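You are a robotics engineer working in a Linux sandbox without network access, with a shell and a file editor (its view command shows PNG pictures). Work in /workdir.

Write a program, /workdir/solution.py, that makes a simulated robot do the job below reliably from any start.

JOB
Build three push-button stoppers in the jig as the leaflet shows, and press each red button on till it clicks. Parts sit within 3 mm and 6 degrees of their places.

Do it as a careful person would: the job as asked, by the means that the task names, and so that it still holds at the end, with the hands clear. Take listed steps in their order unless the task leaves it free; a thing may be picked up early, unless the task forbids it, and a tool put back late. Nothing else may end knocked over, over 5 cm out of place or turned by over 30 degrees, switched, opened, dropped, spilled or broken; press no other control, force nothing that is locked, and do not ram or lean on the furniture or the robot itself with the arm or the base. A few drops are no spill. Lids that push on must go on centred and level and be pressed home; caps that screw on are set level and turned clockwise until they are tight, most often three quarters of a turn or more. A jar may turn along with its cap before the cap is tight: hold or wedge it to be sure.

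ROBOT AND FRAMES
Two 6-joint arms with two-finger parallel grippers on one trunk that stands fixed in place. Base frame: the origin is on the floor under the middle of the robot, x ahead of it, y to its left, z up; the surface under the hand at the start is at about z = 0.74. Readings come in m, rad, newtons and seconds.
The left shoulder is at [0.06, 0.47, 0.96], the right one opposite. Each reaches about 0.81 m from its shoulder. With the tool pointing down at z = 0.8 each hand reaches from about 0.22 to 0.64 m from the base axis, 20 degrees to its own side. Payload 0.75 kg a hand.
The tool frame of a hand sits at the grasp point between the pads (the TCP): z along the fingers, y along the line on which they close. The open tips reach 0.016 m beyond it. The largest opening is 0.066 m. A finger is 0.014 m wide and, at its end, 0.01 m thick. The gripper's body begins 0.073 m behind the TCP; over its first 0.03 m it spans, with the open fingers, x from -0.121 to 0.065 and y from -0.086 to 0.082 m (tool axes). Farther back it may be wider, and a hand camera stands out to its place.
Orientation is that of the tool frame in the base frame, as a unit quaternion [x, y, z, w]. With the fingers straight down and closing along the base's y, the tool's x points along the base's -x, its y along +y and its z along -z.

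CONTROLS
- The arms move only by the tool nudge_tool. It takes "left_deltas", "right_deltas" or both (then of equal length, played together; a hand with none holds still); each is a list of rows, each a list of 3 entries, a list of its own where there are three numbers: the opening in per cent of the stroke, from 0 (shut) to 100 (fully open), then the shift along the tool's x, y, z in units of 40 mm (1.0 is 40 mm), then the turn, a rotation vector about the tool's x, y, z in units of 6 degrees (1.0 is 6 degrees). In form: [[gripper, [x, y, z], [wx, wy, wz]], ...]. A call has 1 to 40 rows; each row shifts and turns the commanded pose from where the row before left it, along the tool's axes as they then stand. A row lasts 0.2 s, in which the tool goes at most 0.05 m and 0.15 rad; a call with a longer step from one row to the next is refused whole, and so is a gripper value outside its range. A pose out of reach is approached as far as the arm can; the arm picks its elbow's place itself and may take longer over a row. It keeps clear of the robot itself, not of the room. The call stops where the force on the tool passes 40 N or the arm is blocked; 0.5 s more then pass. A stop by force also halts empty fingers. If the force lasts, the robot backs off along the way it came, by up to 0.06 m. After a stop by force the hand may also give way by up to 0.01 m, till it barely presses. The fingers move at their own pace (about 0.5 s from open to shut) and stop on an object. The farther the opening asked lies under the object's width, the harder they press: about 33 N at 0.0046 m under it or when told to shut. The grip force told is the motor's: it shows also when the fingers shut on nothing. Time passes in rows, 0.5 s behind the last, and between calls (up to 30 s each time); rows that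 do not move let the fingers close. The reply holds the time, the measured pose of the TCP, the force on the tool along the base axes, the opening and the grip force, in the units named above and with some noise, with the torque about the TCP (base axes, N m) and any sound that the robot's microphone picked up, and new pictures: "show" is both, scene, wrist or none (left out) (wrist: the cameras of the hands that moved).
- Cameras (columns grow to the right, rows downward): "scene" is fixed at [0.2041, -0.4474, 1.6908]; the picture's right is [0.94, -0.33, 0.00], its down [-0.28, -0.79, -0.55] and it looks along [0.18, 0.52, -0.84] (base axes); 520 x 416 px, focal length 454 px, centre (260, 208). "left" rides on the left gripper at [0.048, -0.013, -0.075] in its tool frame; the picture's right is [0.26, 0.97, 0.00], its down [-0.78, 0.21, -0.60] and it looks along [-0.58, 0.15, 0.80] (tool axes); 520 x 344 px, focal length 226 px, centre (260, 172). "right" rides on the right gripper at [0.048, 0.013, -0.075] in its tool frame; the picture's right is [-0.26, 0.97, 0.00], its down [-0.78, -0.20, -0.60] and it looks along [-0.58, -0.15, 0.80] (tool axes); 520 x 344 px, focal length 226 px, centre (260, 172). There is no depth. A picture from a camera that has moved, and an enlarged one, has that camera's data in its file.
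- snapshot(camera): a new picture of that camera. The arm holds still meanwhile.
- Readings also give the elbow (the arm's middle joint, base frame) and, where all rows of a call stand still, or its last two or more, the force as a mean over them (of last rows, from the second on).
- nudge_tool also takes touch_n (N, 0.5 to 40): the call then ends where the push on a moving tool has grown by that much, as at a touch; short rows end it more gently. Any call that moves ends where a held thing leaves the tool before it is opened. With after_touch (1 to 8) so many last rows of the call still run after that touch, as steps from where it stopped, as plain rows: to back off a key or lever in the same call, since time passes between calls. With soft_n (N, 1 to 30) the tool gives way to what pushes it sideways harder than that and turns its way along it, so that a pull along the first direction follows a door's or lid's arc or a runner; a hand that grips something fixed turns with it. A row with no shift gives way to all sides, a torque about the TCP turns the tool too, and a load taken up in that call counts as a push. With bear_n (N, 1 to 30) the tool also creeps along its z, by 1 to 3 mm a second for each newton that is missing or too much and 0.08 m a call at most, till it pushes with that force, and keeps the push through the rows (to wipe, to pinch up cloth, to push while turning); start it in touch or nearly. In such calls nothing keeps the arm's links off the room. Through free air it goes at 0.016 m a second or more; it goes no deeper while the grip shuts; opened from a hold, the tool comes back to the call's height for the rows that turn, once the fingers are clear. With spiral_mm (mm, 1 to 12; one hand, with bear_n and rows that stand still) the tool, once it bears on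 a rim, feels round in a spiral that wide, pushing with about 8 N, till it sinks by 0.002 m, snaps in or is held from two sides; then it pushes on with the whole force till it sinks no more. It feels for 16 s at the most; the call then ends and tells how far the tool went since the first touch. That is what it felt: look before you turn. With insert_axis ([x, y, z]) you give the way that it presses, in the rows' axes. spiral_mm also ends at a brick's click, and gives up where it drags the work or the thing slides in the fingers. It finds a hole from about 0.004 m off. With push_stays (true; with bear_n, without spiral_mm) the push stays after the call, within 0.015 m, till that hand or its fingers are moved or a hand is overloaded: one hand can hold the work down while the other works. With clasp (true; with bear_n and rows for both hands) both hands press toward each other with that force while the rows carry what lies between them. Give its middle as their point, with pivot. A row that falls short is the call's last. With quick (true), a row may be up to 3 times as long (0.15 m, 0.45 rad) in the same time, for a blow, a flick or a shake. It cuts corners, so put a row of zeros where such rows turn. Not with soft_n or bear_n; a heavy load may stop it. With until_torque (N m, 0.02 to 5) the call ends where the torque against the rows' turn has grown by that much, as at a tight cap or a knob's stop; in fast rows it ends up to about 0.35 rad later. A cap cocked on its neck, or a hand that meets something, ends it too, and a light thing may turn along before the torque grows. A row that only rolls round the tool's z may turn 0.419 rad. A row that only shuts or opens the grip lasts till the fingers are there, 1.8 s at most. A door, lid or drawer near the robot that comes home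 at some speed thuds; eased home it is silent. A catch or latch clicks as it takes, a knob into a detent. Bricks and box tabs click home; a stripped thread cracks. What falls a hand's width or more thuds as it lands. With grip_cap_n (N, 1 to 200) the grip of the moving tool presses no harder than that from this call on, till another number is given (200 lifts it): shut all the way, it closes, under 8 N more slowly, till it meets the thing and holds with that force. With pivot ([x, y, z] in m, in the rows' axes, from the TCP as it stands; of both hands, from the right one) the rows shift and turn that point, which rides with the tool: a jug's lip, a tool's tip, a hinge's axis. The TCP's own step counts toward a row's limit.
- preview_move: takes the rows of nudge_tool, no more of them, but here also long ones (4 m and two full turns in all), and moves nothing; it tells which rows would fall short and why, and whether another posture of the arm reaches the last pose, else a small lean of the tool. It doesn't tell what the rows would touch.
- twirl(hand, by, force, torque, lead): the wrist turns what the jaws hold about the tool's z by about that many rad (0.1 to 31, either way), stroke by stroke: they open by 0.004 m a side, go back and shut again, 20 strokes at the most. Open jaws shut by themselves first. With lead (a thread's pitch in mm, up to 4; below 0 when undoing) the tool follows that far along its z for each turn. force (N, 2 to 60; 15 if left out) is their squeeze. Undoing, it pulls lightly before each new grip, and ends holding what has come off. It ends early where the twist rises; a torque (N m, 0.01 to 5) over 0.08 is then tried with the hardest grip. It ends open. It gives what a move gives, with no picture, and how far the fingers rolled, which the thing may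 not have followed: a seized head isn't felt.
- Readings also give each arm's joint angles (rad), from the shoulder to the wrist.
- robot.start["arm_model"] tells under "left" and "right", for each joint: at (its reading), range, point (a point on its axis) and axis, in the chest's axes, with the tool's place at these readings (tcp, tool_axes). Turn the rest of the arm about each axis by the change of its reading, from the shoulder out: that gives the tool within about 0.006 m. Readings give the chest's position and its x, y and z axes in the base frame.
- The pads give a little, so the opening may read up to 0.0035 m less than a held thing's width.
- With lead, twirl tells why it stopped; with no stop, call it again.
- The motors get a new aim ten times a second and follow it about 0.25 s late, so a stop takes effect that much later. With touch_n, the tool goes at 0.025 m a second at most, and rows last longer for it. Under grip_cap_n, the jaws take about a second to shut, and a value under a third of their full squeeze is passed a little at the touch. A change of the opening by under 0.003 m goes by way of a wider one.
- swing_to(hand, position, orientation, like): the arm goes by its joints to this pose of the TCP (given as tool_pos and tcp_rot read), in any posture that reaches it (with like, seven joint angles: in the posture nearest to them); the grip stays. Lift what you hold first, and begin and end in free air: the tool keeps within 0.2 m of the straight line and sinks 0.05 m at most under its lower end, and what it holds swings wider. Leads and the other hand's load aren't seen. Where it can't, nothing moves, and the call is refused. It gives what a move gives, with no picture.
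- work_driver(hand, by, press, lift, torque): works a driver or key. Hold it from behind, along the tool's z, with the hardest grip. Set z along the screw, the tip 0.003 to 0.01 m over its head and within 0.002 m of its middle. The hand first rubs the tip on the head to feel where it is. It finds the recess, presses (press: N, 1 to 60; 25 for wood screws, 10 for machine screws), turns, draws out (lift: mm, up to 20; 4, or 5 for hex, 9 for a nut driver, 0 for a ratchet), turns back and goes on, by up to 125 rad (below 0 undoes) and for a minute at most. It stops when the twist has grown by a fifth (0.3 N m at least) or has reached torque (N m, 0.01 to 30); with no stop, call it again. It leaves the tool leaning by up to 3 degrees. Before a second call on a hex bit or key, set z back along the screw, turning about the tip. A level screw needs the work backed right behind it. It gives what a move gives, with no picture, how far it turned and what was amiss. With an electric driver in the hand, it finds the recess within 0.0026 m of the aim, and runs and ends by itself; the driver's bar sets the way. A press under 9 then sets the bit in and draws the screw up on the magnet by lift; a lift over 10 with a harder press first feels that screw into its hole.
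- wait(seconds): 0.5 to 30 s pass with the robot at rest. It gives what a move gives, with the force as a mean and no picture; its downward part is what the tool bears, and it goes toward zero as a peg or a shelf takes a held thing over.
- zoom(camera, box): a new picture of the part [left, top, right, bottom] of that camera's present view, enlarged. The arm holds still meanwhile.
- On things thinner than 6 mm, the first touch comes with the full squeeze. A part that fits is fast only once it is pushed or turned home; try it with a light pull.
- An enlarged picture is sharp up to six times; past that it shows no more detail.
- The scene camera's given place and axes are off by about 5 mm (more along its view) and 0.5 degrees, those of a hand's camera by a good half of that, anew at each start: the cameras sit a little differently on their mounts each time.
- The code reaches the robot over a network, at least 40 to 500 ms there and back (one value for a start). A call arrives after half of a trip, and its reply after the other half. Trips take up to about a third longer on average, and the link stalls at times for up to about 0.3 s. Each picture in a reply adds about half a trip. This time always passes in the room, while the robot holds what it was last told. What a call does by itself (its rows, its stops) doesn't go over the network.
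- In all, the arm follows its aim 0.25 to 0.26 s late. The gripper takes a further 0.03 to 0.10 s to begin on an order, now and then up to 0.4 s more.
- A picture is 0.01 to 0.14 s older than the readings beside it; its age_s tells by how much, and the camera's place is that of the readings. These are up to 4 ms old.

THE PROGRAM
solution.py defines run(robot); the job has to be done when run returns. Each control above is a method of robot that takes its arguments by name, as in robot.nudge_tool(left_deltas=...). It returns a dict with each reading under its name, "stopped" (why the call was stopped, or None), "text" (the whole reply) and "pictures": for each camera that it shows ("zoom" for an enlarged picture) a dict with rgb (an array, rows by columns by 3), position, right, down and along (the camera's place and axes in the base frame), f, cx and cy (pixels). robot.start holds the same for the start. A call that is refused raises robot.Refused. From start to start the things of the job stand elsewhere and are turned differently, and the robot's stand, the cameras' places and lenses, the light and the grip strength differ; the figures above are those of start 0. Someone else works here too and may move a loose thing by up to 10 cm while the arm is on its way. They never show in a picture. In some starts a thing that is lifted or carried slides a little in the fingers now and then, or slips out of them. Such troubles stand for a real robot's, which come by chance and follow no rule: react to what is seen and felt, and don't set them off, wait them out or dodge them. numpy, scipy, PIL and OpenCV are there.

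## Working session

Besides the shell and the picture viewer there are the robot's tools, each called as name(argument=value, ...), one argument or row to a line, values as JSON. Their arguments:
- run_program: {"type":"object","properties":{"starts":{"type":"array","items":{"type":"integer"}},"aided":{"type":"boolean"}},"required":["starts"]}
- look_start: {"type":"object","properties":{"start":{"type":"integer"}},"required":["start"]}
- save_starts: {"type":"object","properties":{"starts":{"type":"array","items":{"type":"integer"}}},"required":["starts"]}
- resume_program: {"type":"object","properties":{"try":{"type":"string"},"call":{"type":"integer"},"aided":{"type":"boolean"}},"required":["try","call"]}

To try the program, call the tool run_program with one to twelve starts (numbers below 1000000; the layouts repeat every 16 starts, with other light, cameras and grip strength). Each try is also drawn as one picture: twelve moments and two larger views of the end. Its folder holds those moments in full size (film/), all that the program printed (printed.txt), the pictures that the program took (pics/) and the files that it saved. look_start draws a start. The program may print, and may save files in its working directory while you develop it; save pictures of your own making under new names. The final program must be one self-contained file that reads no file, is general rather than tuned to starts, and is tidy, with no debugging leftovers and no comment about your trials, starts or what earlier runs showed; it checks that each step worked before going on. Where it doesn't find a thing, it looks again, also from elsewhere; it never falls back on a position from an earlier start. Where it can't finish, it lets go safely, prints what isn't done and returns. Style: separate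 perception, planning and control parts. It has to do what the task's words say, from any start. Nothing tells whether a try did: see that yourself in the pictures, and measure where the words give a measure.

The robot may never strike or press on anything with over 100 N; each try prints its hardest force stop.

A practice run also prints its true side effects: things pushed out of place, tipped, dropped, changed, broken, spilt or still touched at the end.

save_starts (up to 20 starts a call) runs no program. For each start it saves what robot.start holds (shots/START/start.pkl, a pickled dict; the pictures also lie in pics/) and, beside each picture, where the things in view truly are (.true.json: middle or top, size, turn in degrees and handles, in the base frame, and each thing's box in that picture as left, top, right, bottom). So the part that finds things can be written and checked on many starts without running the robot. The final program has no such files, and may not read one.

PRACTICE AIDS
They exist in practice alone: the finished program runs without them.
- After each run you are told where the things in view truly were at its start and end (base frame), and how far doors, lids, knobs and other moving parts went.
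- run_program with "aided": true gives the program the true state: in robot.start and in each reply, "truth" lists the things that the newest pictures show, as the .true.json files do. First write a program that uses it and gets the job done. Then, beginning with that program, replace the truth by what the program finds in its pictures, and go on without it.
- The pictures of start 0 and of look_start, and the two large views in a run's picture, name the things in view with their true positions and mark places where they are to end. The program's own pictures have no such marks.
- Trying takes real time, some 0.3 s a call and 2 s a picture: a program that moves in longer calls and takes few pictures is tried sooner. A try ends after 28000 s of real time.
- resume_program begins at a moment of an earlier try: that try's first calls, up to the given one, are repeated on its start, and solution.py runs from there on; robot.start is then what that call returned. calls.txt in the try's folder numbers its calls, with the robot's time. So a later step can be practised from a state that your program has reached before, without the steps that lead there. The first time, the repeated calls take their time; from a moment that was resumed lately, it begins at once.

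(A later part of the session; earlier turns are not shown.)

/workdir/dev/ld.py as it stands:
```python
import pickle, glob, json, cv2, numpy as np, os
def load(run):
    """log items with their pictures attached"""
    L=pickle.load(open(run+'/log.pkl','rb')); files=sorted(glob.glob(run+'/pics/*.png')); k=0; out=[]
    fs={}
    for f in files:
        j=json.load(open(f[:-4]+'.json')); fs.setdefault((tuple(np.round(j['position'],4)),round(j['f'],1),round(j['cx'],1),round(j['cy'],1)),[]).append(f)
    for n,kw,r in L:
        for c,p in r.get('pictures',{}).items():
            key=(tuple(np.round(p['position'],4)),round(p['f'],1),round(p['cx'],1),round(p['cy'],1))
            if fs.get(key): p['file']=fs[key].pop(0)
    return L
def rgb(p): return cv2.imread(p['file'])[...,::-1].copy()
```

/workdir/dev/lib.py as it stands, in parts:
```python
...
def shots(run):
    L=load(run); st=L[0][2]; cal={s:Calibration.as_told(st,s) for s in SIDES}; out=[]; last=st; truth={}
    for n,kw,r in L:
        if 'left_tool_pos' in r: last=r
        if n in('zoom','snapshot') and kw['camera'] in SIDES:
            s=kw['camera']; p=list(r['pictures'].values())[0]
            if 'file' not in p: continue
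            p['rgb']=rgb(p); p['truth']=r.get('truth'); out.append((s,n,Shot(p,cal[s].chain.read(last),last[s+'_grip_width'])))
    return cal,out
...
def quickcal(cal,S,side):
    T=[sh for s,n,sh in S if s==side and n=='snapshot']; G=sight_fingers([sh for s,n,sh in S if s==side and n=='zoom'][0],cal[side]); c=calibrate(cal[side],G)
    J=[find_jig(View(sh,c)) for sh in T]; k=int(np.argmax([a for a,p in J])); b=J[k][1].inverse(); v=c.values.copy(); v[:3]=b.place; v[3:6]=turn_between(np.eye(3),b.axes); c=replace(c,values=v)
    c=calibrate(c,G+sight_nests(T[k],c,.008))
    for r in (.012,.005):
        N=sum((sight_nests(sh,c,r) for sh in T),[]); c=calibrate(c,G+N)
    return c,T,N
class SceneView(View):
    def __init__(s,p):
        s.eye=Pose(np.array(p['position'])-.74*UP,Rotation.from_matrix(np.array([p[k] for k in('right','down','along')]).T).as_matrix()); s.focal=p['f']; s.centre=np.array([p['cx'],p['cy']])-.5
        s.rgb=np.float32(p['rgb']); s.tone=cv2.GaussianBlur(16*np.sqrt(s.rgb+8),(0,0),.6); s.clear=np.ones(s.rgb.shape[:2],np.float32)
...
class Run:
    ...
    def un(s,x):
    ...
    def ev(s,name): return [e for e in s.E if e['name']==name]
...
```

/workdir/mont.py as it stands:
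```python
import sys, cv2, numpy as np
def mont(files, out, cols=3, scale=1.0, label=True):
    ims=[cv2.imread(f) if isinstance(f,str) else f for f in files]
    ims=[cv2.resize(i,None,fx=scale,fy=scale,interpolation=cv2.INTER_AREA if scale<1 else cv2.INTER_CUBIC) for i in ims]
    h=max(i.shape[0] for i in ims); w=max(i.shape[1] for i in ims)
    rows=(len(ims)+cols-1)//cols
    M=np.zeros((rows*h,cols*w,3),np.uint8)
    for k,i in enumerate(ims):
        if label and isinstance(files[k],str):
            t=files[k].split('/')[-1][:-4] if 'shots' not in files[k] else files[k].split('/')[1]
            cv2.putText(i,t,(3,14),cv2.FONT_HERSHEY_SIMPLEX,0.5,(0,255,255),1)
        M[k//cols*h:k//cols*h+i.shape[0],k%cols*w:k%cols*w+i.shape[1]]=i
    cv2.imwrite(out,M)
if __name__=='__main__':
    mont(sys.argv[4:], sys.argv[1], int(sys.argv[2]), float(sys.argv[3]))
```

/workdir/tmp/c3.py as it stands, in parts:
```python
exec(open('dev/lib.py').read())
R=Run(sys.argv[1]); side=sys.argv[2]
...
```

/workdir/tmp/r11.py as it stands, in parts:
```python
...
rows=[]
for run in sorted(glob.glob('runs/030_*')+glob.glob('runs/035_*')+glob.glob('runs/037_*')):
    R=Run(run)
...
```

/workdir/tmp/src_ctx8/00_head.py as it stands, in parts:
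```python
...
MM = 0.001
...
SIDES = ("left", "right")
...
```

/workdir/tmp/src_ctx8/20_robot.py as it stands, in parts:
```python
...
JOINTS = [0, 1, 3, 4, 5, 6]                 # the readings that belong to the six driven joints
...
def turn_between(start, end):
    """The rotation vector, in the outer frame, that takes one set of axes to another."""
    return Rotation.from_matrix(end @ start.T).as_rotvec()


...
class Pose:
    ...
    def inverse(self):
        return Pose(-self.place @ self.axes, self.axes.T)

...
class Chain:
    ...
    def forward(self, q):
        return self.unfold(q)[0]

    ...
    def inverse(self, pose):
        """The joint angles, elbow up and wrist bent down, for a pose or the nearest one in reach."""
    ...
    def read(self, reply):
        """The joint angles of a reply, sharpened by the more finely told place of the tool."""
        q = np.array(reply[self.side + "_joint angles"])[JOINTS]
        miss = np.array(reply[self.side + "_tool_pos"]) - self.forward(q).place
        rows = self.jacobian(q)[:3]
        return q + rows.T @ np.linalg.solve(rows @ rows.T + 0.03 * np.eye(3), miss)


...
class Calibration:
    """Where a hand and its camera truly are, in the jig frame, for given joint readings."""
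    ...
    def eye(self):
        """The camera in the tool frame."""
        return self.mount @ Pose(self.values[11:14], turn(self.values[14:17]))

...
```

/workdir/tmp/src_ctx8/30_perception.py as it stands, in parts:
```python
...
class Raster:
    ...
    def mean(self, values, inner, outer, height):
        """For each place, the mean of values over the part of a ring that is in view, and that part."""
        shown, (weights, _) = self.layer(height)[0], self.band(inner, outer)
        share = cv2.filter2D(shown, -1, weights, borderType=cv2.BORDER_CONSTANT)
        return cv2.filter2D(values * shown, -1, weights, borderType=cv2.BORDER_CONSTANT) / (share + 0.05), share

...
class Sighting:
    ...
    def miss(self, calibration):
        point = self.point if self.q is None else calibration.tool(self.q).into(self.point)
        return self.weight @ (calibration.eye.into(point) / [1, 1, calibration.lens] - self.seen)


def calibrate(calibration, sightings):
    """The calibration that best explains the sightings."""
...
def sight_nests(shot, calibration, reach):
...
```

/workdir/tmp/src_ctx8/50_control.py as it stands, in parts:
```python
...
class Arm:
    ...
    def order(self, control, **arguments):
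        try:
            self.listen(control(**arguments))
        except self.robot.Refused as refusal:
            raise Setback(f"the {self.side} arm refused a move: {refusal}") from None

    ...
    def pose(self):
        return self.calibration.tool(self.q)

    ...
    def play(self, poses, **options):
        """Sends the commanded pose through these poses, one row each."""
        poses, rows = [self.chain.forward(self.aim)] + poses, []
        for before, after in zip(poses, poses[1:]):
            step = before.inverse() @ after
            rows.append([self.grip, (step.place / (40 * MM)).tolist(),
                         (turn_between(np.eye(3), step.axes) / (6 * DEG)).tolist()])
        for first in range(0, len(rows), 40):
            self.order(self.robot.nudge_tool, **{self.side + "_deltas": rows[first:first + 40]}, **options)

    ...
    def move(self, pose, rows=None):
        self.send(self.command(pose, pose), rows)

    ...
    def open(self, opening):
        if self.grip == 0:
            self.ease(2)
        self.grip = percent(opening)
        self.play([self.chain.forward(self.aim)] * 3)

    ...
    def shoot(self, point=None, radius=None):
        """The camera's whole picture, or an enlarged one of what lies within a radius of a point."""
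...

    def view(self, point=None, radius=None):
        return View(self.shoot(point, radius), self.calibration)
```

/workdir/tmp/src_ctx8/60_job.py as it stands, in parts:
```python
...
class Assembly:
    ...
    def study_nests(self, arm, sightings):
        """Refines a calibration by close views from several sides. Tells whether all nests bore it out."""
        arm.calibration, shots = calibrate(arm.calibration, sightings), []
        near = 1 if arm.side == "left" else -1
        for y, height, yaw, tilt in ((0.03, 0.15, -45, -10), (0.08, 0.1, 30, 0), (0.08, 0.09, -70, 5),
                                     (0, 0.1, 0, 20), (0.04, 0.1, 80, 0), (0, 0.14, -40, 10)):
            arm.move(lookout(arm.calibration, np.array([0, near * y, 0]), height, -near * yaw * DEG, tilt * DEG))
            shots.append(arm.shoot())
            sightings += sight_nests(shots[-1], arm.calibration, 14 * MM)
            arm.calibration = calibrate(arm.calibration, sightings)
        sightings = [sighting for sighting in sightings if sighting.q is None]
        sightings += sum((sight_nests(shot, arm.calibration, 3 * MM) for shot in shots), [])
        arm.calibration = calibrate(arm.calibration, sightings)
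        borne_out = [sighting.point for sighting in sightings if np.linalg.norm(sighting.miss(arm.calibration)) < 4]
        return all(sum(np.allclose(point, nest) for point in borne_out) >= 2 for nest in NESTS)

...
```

View /workdir/tmp/a.png

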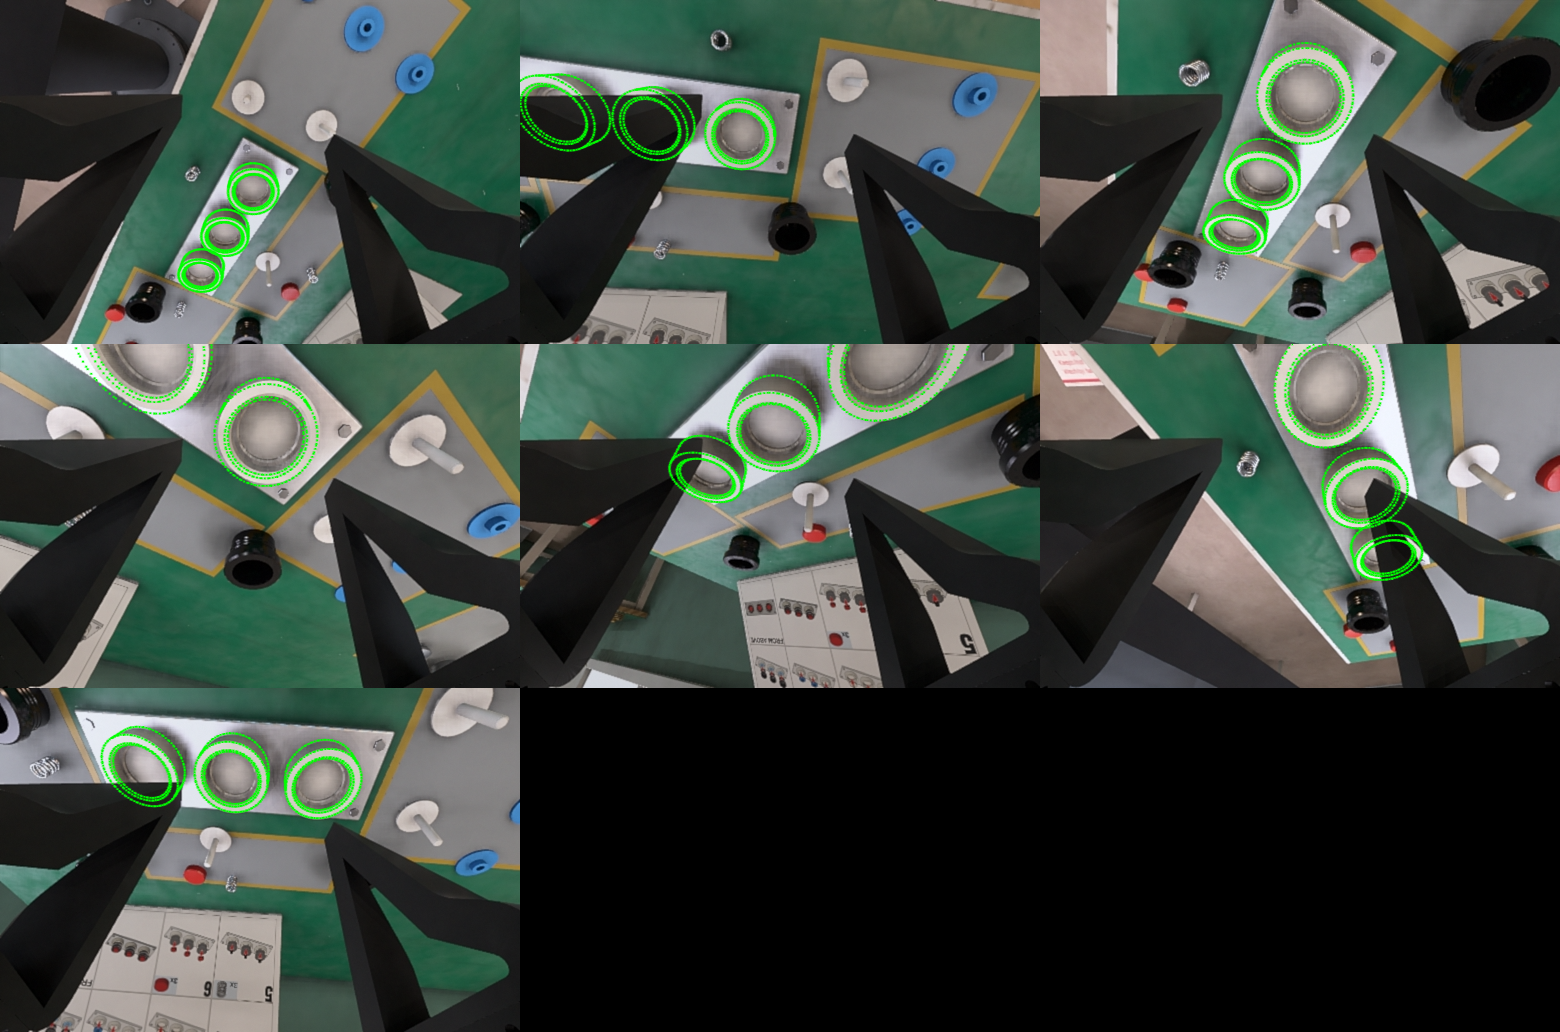

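```bash
cd /workdir && cat > tmp/c4.py <<'E'
exec(open('dev/lib.py').read())
R=Run(sys.argv[1]); side=sys.argv[2]
es=[x for x in R.ev('calibrate') if x['out'][1]==side]
e=es[-1]; c=R.un(e['out']); S=R.un(es[-2]['args'][1])
def fit(c,S,loose=None,f=30,robust=True):
    D=Calibration.DOUBT.copy()
    if loose is not None: D[loose]*=f
    start=c.values/D; expected=np.zeros_like(start); expected[[0,1,5]]=start[[0,1,5]]
    def misses(sc):
        t=replace(c,values=sc*D); er=np.array([s.miss(t) for s in S])
        return np.r_[(er/(1+robust*(er**2).sum(1,keepdims=True)/9)**.3).ravel(),sc-expected]
    r=least_squares(misses,start); return replace(c,values=r.x*D),2*r.cost
for l in [None]+list(range(2,18)):
    for rob in ((True,False) if l is None else (False,)):
        cc,cost=fit(c,S,l,robust=rob); print(l,rob,'%.1f'%cost,np.array([np.linalg.norm(s.miss(cc)) for s in S]).round(1), None if l is None else (cc.values[l]/Calibration.DOUBT[l]).round(1))
for i in range(es[0]['call']-2,e['call']+1):
    n,kw,r=R.L[i]
    if n=='nudge_tool': print(i,np.array(r[side+'_joint angles']),np.array(r[side+'_tool_pos'])-c.chain.forward(np.array(r[side+'_joint angles'])[JOINTS]).place)
    if n=='snapshot': p=r['pictures'][side]; print('    age',p.get('age_s'),(np.array(p['position'])-(c.chain.forward(c.chain.read(R.L[i-1][2] if 'clock' in R.L[i-1][2] and side+'_tool_pos' in R.L[i-1][2] else R.L[i-2][2]))@c.mount).place)*1e3)
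E
python3 tmp/c4.py runs/037_start73 left
```

```text
None True 76.8 [0.9 1.4 0.7 1.  3.  5.  4.5 2.8 8.1 2.  1.6 2.2 1.7 1.3 1.1 1.4] None
None False 129.1 [2.9 1.8 1.  0.7 1.4 3.7 4.  3.2 5.  2.9 2.1 3.3 2.6 1.5 1.6 2.5] None
2 False 129.1 [2.9 1.8 1.  0.7 1.4 3.7 4.  3.2 5.  2.9 2.1 3.3 2.6 1.5 1.6 2.5] 0.0
3 False 127.9 [2.9 1.8 0.9 0.8 1.2 3.6 4.  3.2 5.  2.9 2.1 3.2 2.6 1.6 1.7 2.5] 2.0
4 False 129.1 [2.9 1.8 1.  0.7 1.4 3.7 4.  3.2 5.  2.9 2.1 3.3 2.6 1.6 1.6 2.5] -1.1
5 False 129.1 [2.9 1.8 1.  0.7 1.4 3.7 4.  3.2 5.  2.9 2.1 3.3 2.6 1.5 1.6 2.5] 0.1
6 False 128.9 [2.9 1.8 0.9 0.8 1.4 3.7 4.  3.2 5.  2.9 2.1 3.3 2.7 1.6 1.6 2.6] 0.5
7 False 128.8 [2.9 1.8 0.9 0.8 1.3 3.6 3.9 3.2 5.  3.  2.2 3.3 2.7 1.6 1.6 2.5] -0.7
8 False 128.7 [2.9 1.8 1.  0.7 1.4 3.7 4.  3.2 5.  2.9 2.1 3.3 2.6 1.6 1.6 2.5] 0.7
9 False 129.1 [2.9 1.8 1.  0.7 1.4 3.7 4.  3.2 5.  2.9 2.1 3.3 2.6 1.5 1.6 2.5] -0.0
10 False 129.0 [2.9 1.8 1.  0.7 1.4 3.7 4.  3.2 5.  2.9 2.1 3.3 2.6 1.5 1.6 2.5] -0.3
11 False 129.0 [2.9 1.8 1.  0.7 1.4 3.7 4.  3.2 5.  2.9 2.1 3.3 2.6 1.5 1.6 2.5] 0.3
12 False 126.1 [3.  1.8 1.  0.7 1.3 3.7 4.  3.2 5.  2.9 2.1 3.2 2.6 1.5 1.6 2.5] 1.8
13 False 128.8 [3.  1.8 0.9 0.7 1.4 3.7 4.  3.2 5.  2.9 2.1 3.3 2.6 1.5 1.6 2.5] 0.5
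14 False 127.9 [3.  1.8 1.  0.7 1.4 3.7 4.  3.2 5.  2.9 2.1 3.2 2.6 1.5 1.6 2.5] 1.1
15 False 128.1 [3.2 1.8 0.9 0.7 1.4 3.7 3.9 3.2 5.1 2.8 2.1 3.1 2.6 1.6 1.6 2.5] 1.4
16 False 128.1 [3.3 1.8 0.9 0.7 1.5 3.7 3.9 3.2 5.1 2.8 2.1 3.1 2.6 1.6 1.6 2.5] 1.9
17 False 128.5 [3.  1.8 0.9 0.7 1.4 3.7 3.9 3.2 5.  3.  2.2 3.3 2.6 1.5 1.7 2.5] -0.8
5 [ 0.86  0.65  0.    0.97 -0.12  1.77 -0.46] [0. 0. 0.]
    age 0.019 [0.6  0.37 0.3 ]
8 [0.84 0.9  0.   0.67 0.11 1.71 0.72] [-0.  0.  0.]
    age 0.047 [0.1  0.22 0.13]
10 [ 0.88  0.98  0.    0.67 -0.02  1.5  -0.5 ] [ 0. -0.  0.]
    age 0.045 [ 0.56  0.58 -1.56]
12 [ 0.91  1.09  0.    0.49 -0.08  1.55  1.29] [ 0.  0. -0.]
    age 0.027 [ 0.12 -0.25 -0.06]
14 [ 0.95  0.81  0.    1.04 -0.01  0.94  0.01] [-0.  0. -0.]
    age 0.037 [ 0.86  0.15 -0.3 ]
16 [ 0.92  0.98  0.    0.66 -0.02  1.5  -1.37] [ 0.  0. -0.]
    age 0.025 [ 1.48  0.09 -0.03]
18 [ 1.02  0.97  0.    0.54 -0.13  1.5   0.79] [ 0.  0. -0.]
    age 0.038 [0.04 0.02 0.05]
20 [-0.13 -0.13  0.    2.01 -0.03  1.62  0.03] [ 0.  0. -0.]
```

```bash
cd /workdir && cat > tmp/c5.py <<'E'
exec(open('dev/lib.py').read())
R=Run(sys.argv[1]); side=sys.argv[2]; c=R.cal[side]
def campose(p): return Pose(np.array(p['position']),Rotation.from_matrix(np.array([p[k] for k in ("right","down","along")]).T).as_matrix())
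last=None;k=0
for i,(n,kw,r) in enumerate(R.L):
    if 'left_tool_pos' in r: last=r; 
    if n in('snapshot','zoom') and kw['camera']==side:
        p=next(iter(r['pictures'].values())); q=c.chain.read(last); a=c.chain.forward(q)@c.mount; b=campose(p)
        if k==0: print(list(r), {x:p[x] for x in p if x!='rgb'})
        t=Pose(np.array(last[side+'_tool_pos']),Rotation.from_quat(last[side+'_tcp_rot']).as_matrix())
        m=t.inverse()@b
        k+=1
        if k<int(sys.argv[3]): print(i,n,'cam-pred mm',(b.place-a.place)*1e3,'mrad',turn_between(a.axes,b.axes)*1e3,'| tcp',((b@c.mount.inverse()).place-t.place)*1e3,'| rot read-pred',turn_between(c.chain.forward(q).axes,t.axes)*1e3)
E
python3 tmp/c5.py runs/037_start73 left 22; python3 tmp/c5.py runs/037_start73 right 10
```

```text
['stopped', 'text', '2.29 times; it has an f, cx and cy of its own', 'truth', 'pictures'] {'position': array([0.37, 0.14, 1.04]), 'right': array([0.87, 0.49, 0.07]), 'down': array([ 0.43, -0.82,  0.37]), 'along': array([ 0.24, -0.29, -0.93]), 'f': 518.2, 'cx': 257.7, 'cy': 245.4, 'age_s': 0.036, 'file': 'runs/037_start73/pics/009_zoom.png'}
6 zoom cam-pred mm [0.6  0.47 0.3 ] mrad [ 1.66  0.72 -0.42] | tcp [0.52 0.6  0.24] | rot read-pred [-1.14  0.91 -0.19]
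7 snapshot cam-pred mm [0.6  0.37 0.3 ] mrad [ 1.5   0.54 -0.62] | tcp [0.53 0.48 0.25] | rot read-pred [-1.14  0.91 -0.19]
9 snapshot cam-pred mm [0.1  0.22 0.13] mrad [-0.55  1.43  1.19] | tcp [0.04 0.12 0.05] | rot read-pred [-0.19 -0.63  0.25]
11 snapshot cam-pred mm [ 0.56  0.58 -1.56] mrad [ 8.21  7.11 -3.56] | tcp [-0.15  1.13 -2.14] | rot read-pred [-0.37  0.51 -0.39]
13 snapshot cam-pred mm [ 0.12 -0.25 -0.06] mrad [-1.42 -0.32 -0.52] | tcp [ 0.19 -0.46 -0.08] | rot read-pred [-0.58  1.25  0.41]
15 snapshot cam-pred mm [ 0.86  0.15 -0.3 ] mrad [ 3.36 -3.1  -3.07] | tcp [ 0.89  0.17 -0.28] | rot read-pred [0.35 0.2  0.24]
17 snapshot cam-pred mm [ 1.48  0.09 -0.03] mrad [ 2.3  -0.31 -0.24] | tcp [ 1.42  0.33 -0.08] | rot read-pred [-0.37 -0.38  2.44]
19 snapshot cam-pred mm [0.04 0.02 0.05] mrad [-0.76  0.37 -0.49] | tcp [-0.04 -0.11  0.06] | rot read-pred [-1.14 -0.77  1.08]
56 snapshot cam-pred mm [0.5  0.17 0.02] mrad [ 2.2  -0.04 -0.15] | tcp [ 0.53  0.33 -0.07] | rot read-pred [ 0.78 -0.02  0.53]
58 snapshot cam-pred mm [0.19 0.16 0.2 ] mrad [1.55 0.75 0.59] | tcp [0.08 0.27 0.19] | rot read-pred [0.34 0.42 1.21]
60 snapshot cam-pred mm [-0.01 -0.05  0.12] mrad [-0.31  0.82 -0.68] | tcp [-0.19 -0.09  0.05] | rot read-pred [-1.05  0.68  0.97]
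62 snapshot cam-pred mm [0.19 0.07 0.36] mrad [ 0.41  1.09 -0.04] | tcp [0.14 0.13 0.34] | rot read-pred [-0.12  1.77  0.33]
64 snapshot cam-pred mm [0.21 0.12 0.18] mrad [ 0.47  0.05 -0.1 ] | tcp [0.26 0.13 0.18] | rot read-pred [-0.86 -1.31  0.16]
66 snapshot cam-pred mm [0.19 0.08 0.46] mrad [0.91 0.37 0.72] | tcp [0.26 0.13 0.46] | rot read-pred [-0.23  0.48  0.72]
77 zoom cam-pred mm [ 0.43  0.12 -0.09] mrad [ 1.13  0.5  -0.69] | tcp [ 0.37  0.09 -0.15] | rot read-pred [ 0.56 -1.09 -0.09]
82 zoom cam-pred mm [0.6  0.14 0.  ] mrad [1.22 1.11 0.49] | tcp [ 0.49  0.27 -0.04] | rot read-pred [ 0.36 -1.01  1.91]
86 zoom cam-pred mm [ 0.68  0.18 -0.26] mrad [1.78 0.73 0.05] | tcp [ 0.71  0.27 -0.4 ] | rot read-pred [ 1.21 -1.08  0.46]
89 zoom cam-pred mm [ 0.46  0.17 -0.25] mrad [ 1.01 -0.13 -1.26] | tcp [ 0.46  0.17 -0.27] | rot read-pred [-1.52 -1.96  0.34]
96 zoom cam-pred mm [ 0.69  0.47 -0.06] mrad [ 1.33  0.76 -0.83] | tcp [ 0.56  0.6  -0.12] | rot read-pred [ 1.82 -0.32  1.36]
123 zoom cam-pred mm [ 0.55 -0.02 -0.32] mrad [ 0.73 -0.1  -2.47] | tcp [ 0.47 -0.15 -0.36] | rot read-pred [-2.26 -1.18 -1.34]
128 zoom cam-pred mm [ 0.61  0.25 -0.18] mrad [ 1.39  0.99 -0.75] | tcp [ 0.56  0.3  -0.29] | rot read-pred [-0.21  0.35  0.82]
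['stopped', 'text', '2.31 times; it has an f, cx and cy of its own', 'truth', 'pictures'] {'position': array([ 0.37, -0.14,  1.04]), 'right': array([-0.87,  0.5 , -0.07]), 'down': array([0.44, 0.82, 0.38]), 'along': array([ 0.24,  0.3 , -0.92]), 'f': 521.6, 'cx': 257.7, 'cy': 247.0, 'age_s': 0.029, 'file': 'runs/037_start73/pics/033_zoom.png'}
22 zoom cam-pred mm [-0.55 -0.39 -0.07] mrad [ 1.08 -1.63  0.88] | tcp [-0.49 -0.29 -0.05] | rot read-pred [ 0.73 -1.45  1.77]
23 snapshot cam-pred mm [-0.55 -0.29  0.03] mrad [ 1.26 -1.77  1.05] | tcp [-0.48 -0.17  0.05] | rot read-pred [ 0.73 -1.45  1.77]
25 snapshot cam-pred mm [-0.03  0.08 -0.07] mrad [ 0.57 -0.2  -0.09] | tcp [ 0.01  0.14 -0.08] | rot read-pred [ 1.05 -0.6  -1.  ]
27 snapshot cam-pred mm [-0.2  -0.41 -0.23] mrad [ 0.91 -1.83 -0.17] | tcp [-0.08 -0.4  -0.18] | rot read-pred [ 1.42 -0.16 -2.01]
29 snapshot cam-pred mm [0.2  0.06 0.07] mrad [0.12 0.15 0.96] | tcp [0.24 0.07 0.04] | rot read-pred [-0.22  0.53  1.55]
31 snapshot cam-pred mm [-0.02  0.16  0.01] mrad [-0.97 -2.29  0.11] | tcp [0.07 0.09 0.11] | rot read-pred [ 0.89 -0.79  1.07]
33 snapshot cam-pred mm [-0.13 -0.56 -0.39] mrad [ 3.95 -4.52  1.37] | tcp [ 0.13 -0.28 -0.25] | rot read-pred [ 0.66  0.28 -1.08]
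35 snapshot cam-pred mm [0.01 0.   0.24] mrad [-0.95 -1.26  0.1 ] | tcp [ 0.03 -0.11  0.34] | rot read-pred [-0.95 -0.87 -1.68]
39 snapshot cam-pred mm [-0.57 -0.03 -0.34] mrad [-0.25  0.32  2.2 ] | tcp [-0.65 -0.02 -0.33] | rot read-pred [-0.54  2.03  0.84]
```

```bash
cd /workdir && cat > tmp/c6.py <<'E'
exec(open('dev/lib.py').read())
from multiprocessing import Pool
def campose(p): return Pose(np.array(p['position']),Rotation.from_matrix(np.array([p[k] for k in ("right","down","along")]).T).as_matrix())
def job(a):
    run,side=a; R=Run(run)
    es=[x for x in R.ev('calibrate') if x['out'][1]==side]
    if not es: return ''
    e=es[-1]; c=R.un(e['out']); F=[s for s in R.un(e['args'][1]) if s.q is None]
    old=[];new=[];last=None;mv=[]
    for i in range(es[0]['call']-2,e['call']+1):
        n,kw,r=R.L[i]
        if 'left_tool_pos' in r: last=r
        if n=='snapshot' and kw['camera']==side:
            sh=R.un(('Shot',i,c.chain.read(last),last[side+'_grip_width'])); old.append(sh)
            q=c.chain.inverse(campose(sh.picture)@c.mount.inverse()); new.append(replace(sh,q=q)); mv.append(np.linalg.norm(c.chain.forward(q).out(np.array([0,0,.1]))-c.chain.forward(sh.q).out(np.array([0,0,.1])))*1e3)
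    out=f'{run[5:]} {side} moved max {max(mv):.1f}'
    for shots_ in (old[-6:],new[-6:]):
        cc=c
        for reach in (.006,.003):
            S=F+sum((sight_nests(sh,cc,reach) for sh in shots_),[]); cc=calibrate(cc,S)
        m=np.array([np.linalg.norm(s.miss(cc)) for s in S]); out+=f' | n {len(S)} rms {np.sqrt((m**2).mean()):.2f} max {m.max():.1f}'
    return out
runs=sorted(glob.glob('runs/037_*')+glob.glob('runs/030_*'))
with Pool(4) as P:
    for o in P.imap(job,[(r,s) for r in runs for s in SIDES]): print(o)
E
nproc; OMP_NUM_THREADS=1 python3 tmp/c6.py
```

```text
2
030_start43 left moved max 1.1 | n 14 rms 0.92 max 1.5 | n 14 rms 1.06 max 1.8
030_start43 right moved max 0.9 | n 16 rms 0.71 max 1.4 | n 16 rms 0.72 max 1.6
030_start46 left moved max 1.4 | n 16 rms 0.86 max 1.4 | n 16 rms 0.97 max 1.8
030_start46 right moved max 1.5 | n 11 rms 0.90 max 1.9 | n 11 rms 0.91 max 2.3
030_start47 left moved max 1.2 | n 16 rms 1.23 max 2.6 | n 16 rms 1.29 max 3.3
030_start47 right moved max 1.2 | n 17 rms 0.61 max 1.1 | n 17 rms 0.53 max 1.0
030_start48 left moved max 1.0 | n 17 rms 1.14 max 2.6 | n 17 rms 1.06 max 2.5
030_start48 right moved max 2.0 | n 16 rms 1.78 max 4.1 | n 16 rms 0.65 max 1.2
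030_start49 left moved max 1.7 | n 15 rms 0.95 max 2.0 | n 15 rms 0.88 max 1.8
030_start49 right moved max 1.1 | n 17 rms 0.77 max 1.5 | n 17 rms 0.79 max 1.7
030_start50 left moved max 0.8 | n 16 rms 0.88 max 2.0 | n 16 rms 0.96 max 1.9
030_start50 right moved max 1.2 | n 15 rms 0.55 max 1.1 | n 15 rms 0.49 max 0.9
030_start51 left moved max 1.4 | n 17 rms 1.08 max 1.9 | n 17 rms 1.19 max 2.7
030_start51 right moved max 1.4 | n 17 rms 0.57 max 0.8 | n 17 rms 0.57 max 1.1
030_start59 left moved max 1.3 | n 14 rms 1.08 max 2.0 | n 14 rms 1.01 max 1.9
030_start59 right moved max 1.1 | n 16 rms 1.23 max 2.7 | n 16 rms 1.14 max 2.2
037_start64 left moved max 1.1 | n 17 rms 0.95 max 1.9 | n 17 rms 1.17 max 2.2
037_start64 right moved max 0.5 | n 16 rms 0.73 max 1.4 | n 16 rms 0.70 max 1.7
037_start70 left moved max 1.2 | n 17 rms 0.73 max 1.4 | n 17 rms 0.62 max 1.4
037_start70 right moved max 1.0 | n 16 rms 0.65 max 1.3 | n 16 rms 0.59 max 1.0
037_start71 left moved max 1.6 | n 8 rms 1.49 max 2.3 | n 9 rms 1.47 max 2.4
037_start71 right moved max 1.7 | n 15 rms 0.53 max 0.8 | n 15 rms 0.74 max 1.8
037_start72 left moved max 1.7 | n 17 rms 0.83 max 1.2 | n 17 rms 1.04 max 3.0
037_start72 right moved max 1.0 | n 16 rms 0.68 max 1.3 | n 16 rms 0.61 max 1.0
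037_start73 left moved max 3.0 | n 13 rms 2.99 max 8.1 | n 13 rms 0.77 max 1.2
037_start73 right moved max 0.7 | n 17 rms 0.88 max 1.4 | n 17 rms 0.86 max 1.2
037_start74 left moved max 0.8 | n 17 rms 0.77 max 1.4 | n 17 rms 0.95 max 2.5
037_start74 right moved max 1.1 | n 17 rms 0.57 max 1.4 | n 17 rms 0.46 max 0.7
037_start75 left moved max 1.0 | n 16 rms 0.98 max 1.6 | n 16 rms 0.91 max 1.7
037_start75 right moved max 1.4 | n 16 rms 0.63 max 1.2 | n 16 rms 0.58 max 1.2
037_start78 left moved max 1.0 | n 17 rms 0.94 max 1.8 | n 17 rms 0.98 max 2.1
037_start78 right moved max 1.2 | n 12 rms 0.85 max 1.6 | n 12 rms 0.54 max 0.8
```

```bash
cd /workdir && cat > tmp/c7.py <<'E'
exec(open('dev/lib.py').read())
def campose(p): return Pose(np.array(p['position']),Rotation.from_matrix(np.array([p[k] for k in ("right","down","along")]).T).as_matrix())
for run in sys.argv[1:]:
  R=Run(run)
  for side in SIDES:
    c=R.cal[side]; last=None; A=[];B=[];I=[];Q=[];W=[]
    for i,(n,kw,r) in enumerate(R.L):
        if 'left_tool_pos' in r: last=r; ln=n
        if n in('snapshot','zoom') and kw['camera']==side or n=='start':
            p=r['pictures'][side] if n=='start' else next(iter(r['pictures'].values())); b=campose(p)
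            A.append(np.c_[b.axes,np.eye(3)]); B.append(b.place-np.array(last[side+'_tool_pos'])); I.append((i,ln)); 
            W.append(turn_between(np.eye(3),(c.chain.forward(c.chain.read(last))@c.mount).axes.T@b.axes))
    A=np.array(A);B=np.array(B); ok=np.ones(len(A),bool)
    for _ in range(3):
        x=np.linalg.lstsq(A[ok].reshape(-1,6),B[ok].ravel(),rcond=None)[0]; res=np.linalg.norm(A@x-B,axis=1); ok=res<max(.0004,2*np.median(res))
    print(run[5:],side,len(A),'bias',x[3:]*1e3,'res pct',np.percentile(res*1e3,[50,80,90,97,100]),'start res %.2f'%(res[0]*1e3),'rot mean',np.mean(W,0)*1e3,'sd',np.std(W,0)*1e3,[I[k] for k in np.where(res>.001)[0]][:8])
E
python3 tmp/c7.py runs/037_start7[0-5] runs/030_start48; python3 - <<'E'
import pickle
L=pickle.load(open('/workdir/runs/037_start73/log.pkl','rb'))
print(L[10][2]['text'][:900]); print(L[11][2]['text']); print(L[11][2]['pictures']); print(len(L[10][1]['left_deltas']),L[10][1]['left_deltas'][-4:])
E
```

```text
037_start70 left 42 bias [-0.75 -0.06  0.26] res pct [0.29 0.34 0.41 0.5  0.52] start res 0.10 rot mean [-0.22  0.32  0.49] sd [0.44 0.51 0.87] []
037_start70 right 65 bias [-0.26  0.39  1.31] res pct [0.25 0.36 0.45 0.5  0.68] start res 0.08 rot mean [ 0.14 -1.11 -0.35] sd [0.55 0.61 1.06] []
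037_start71 left 46 bias [0.44 0.42 0.23] res pct [0.27 0.43 0.49 0.68 1.08] start res 0.19 rot mean [-0.64  1.47  2.49] sd [1.06 1.06 0.96] [(81, 'nudge_tool')]
037_start71 right 83 bias [ 0.4  -0.08  0.72] res pct [0.25 0.42 0.48 0.69 1.06] start res 0.21 rot mean [ 2.12 -0.35 -1.42] sd [1.13 0.69 0.95] [(288, 'nudge_tool')]
037_start72 left 71 bias [ 0.59 -0.36  0.23] res pct [0.27 0.37 0.41 0.69 0.95] start res 0.24 rot mean [-1.67  0.58  1.54] sd [0.94 0.77 0.97] []
037_start72 right 52 bias [ 0.09 -0.33  0.94] res pct [0.27 0.33 0.37 0.46 1.19] start res 0.20 rot mean [ 1.11  0.46 -0.68] sd [1.09 1.06 1.  ] [(432, 'nudge_tool')]
037_start73 left 96 bias [ 0.72 -0.3   0.4 ] res pct [0.24 0.33 0.44 0.51 2.36] start res 0.25 rot mean [ 1.48 -0.26  0.85] sd [1.25 0.81 0.97] [(11, 'nudge_tool'), (387, 'swing_to')]
037_start73 right 90 bias [-0.03 -0.28  1.14] res pct [0.23 0.38 0.44 0.6  0.74] start res 0.10 rot mean [-0.89 -0.39 -1.14] sd [0.93 0.81 0.9 ] []
037_start74 left 47 bias [ 0.33 -0.39  0.14] res pct [0.26 0.35 0.39 0.45 0.57] start res 0.31 rot mean [-0.39 -1.34 -1.08] sd [0.85 0.71 0.85] []
037_start74 right 61 bias [-0.1  -0.21  0.87] res pct [0.23 0.31 0.35 0.44 0.53] start res 0.25 rot mean [0.87 0.8  1.28] sd [0.59 0.71 0.9 ] []
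037_start75 left 40 bias [0.39 0.4  0.26] res pct [0.28 0.4  0.48 0.6  0.65] start res 0.15 rot mean [ 0.19  0.12 -1.08] sd [0.67 0.66 0.9 ] []
037_start75 right 67 bias [ 0.17 -0.07  0.69] res pct [0.25 0.33 0.37 0.41 1.19] start res 0.09 rot mean [0.18 0.09 0.47] sd [0.99 0.5  0.76] [(23, 'nudge_tool')]
030_start48 left 62 bias [-0.38  0.45  0.16] res pct [0.25 0.35 0.4  0.46 0.52] start res 0.21 rot mean [ 0.12  1.02 -0.18] sd [0.47 0.64 0.76] []
030_start48 right 49 bias [0.27 0.25 0.86] res pct [0.29 0.4  0.44 0.91 1.28] start res 0.32 rot mean [-0.25 -0.2  -0.39] sd [1.35 0.88 0.85] [(35, 'nudge_tool'), (314, 'nudge_tool')]
clock: 29.3
left_tool_pos: [0.4355, 0.0263, 0.8543]
left_tcp_rot: [0.637, 0.771, 0.01, 0.001]
left_force: [-12.2, 13.4, -0.6]
left_torque: [-0.05, -0.14, 0.1]
left_grip_width: 0.0658
left_gripper_force: 0.1
left_joint angles: [0.876, 0.983, 0.0, 0.667, -0.021, 1.496, -0.504]
left_elbow: [0.2402, 0.2523, 1.0771]
right_tool_pos: [0.2942, -0.5107, 0.99]
right_tcp_rot: [0.085, 0.981, 0.015, -0.175]
right_force: [3.2, -0.9, -0.1]
right_torque: [-0.01, -0.02, 0.07]
right_grip_width: 0.066
right_gripper_force: 0.1
right_joint angles: [-0.173, -0.131, 0.0, 1.998, 0.0, 1.627, 0.0]
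right_elbow: [0.0785, -0.4733, 1.2672]
left joints allow a turn about the tool's z of: [2.443, -3.491]
chest position: [0.0, -0.0, 0.96]
chest axes: [[1.0, 0.0, 0.0], [0.0, 1.0, 0.0], [0.0, 0.0, 1.0]]
taken
{'left': {'position': array([0.413 , 0.0703, 0.9278]), 'right': array([0.9026, 0.4302, 0.0177]), 'down': array([ 0.3398, -0.737 ,  0.5842]), 'along': array([ 0.2643, -0.5213, -0.8114]), 'f': 225.9, 'cx': 260.0, 'cy': 172.0, 'age_s': 0.045}}
22 [[100.0, [-0.027546442321335976, 0.013668720204657037, 0.042883326053486104], [-0.05652965048827211, -0.021493357040109382, 0.42012389009845763]], [100.0, [-0.019562422604233604, 0.010653985007955113, 0.031375821304016616], [-0.041727565121937406, -0.014213430979526232, 0.30662441333179163]], [100.0, [-0.0116577738007613, 0.006775129697278448, 0.0191311724412474], [-0.025571855413219838, -0.008038222120867045, 0.18662029914620054]], [100.0, [-0.0038620524389385708, 0.00233256968357326, 0.006430066065363227], [-0.008612600049405464, -0.0025942732480074685, 0.06265086384322403]]]
```

```bash
cd /workdir && python3 - <<'E'
p='src/50_control.py'; s=open(p).read()
s=s.replace('''    def view(self, point=None, radius=None):''','''    def shoot_at_rest(self):
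        """The camera's whole picture, taken anew if the arm was still settling from a long move."""
        for _ in range(3):
            shot, before = self.shoot(), self.pose
            self.order(self.robot.wait, seconds=0.5)
            if np.linalg.norm(self.pose.place - before.place) < 0.5 * MM:
                break
        return shot

    def view(self, point=None, radius=None):''')
open(p,'w').write(s)
p='src/60_job.py'; s=open(p).read()
s=s.replace("shots.append(arm.shoot())","shots.append(arm.shoot_at_rest())")
open(p,'w').write(s)
E
./build.sh
```

```text
1616 solution.py
```

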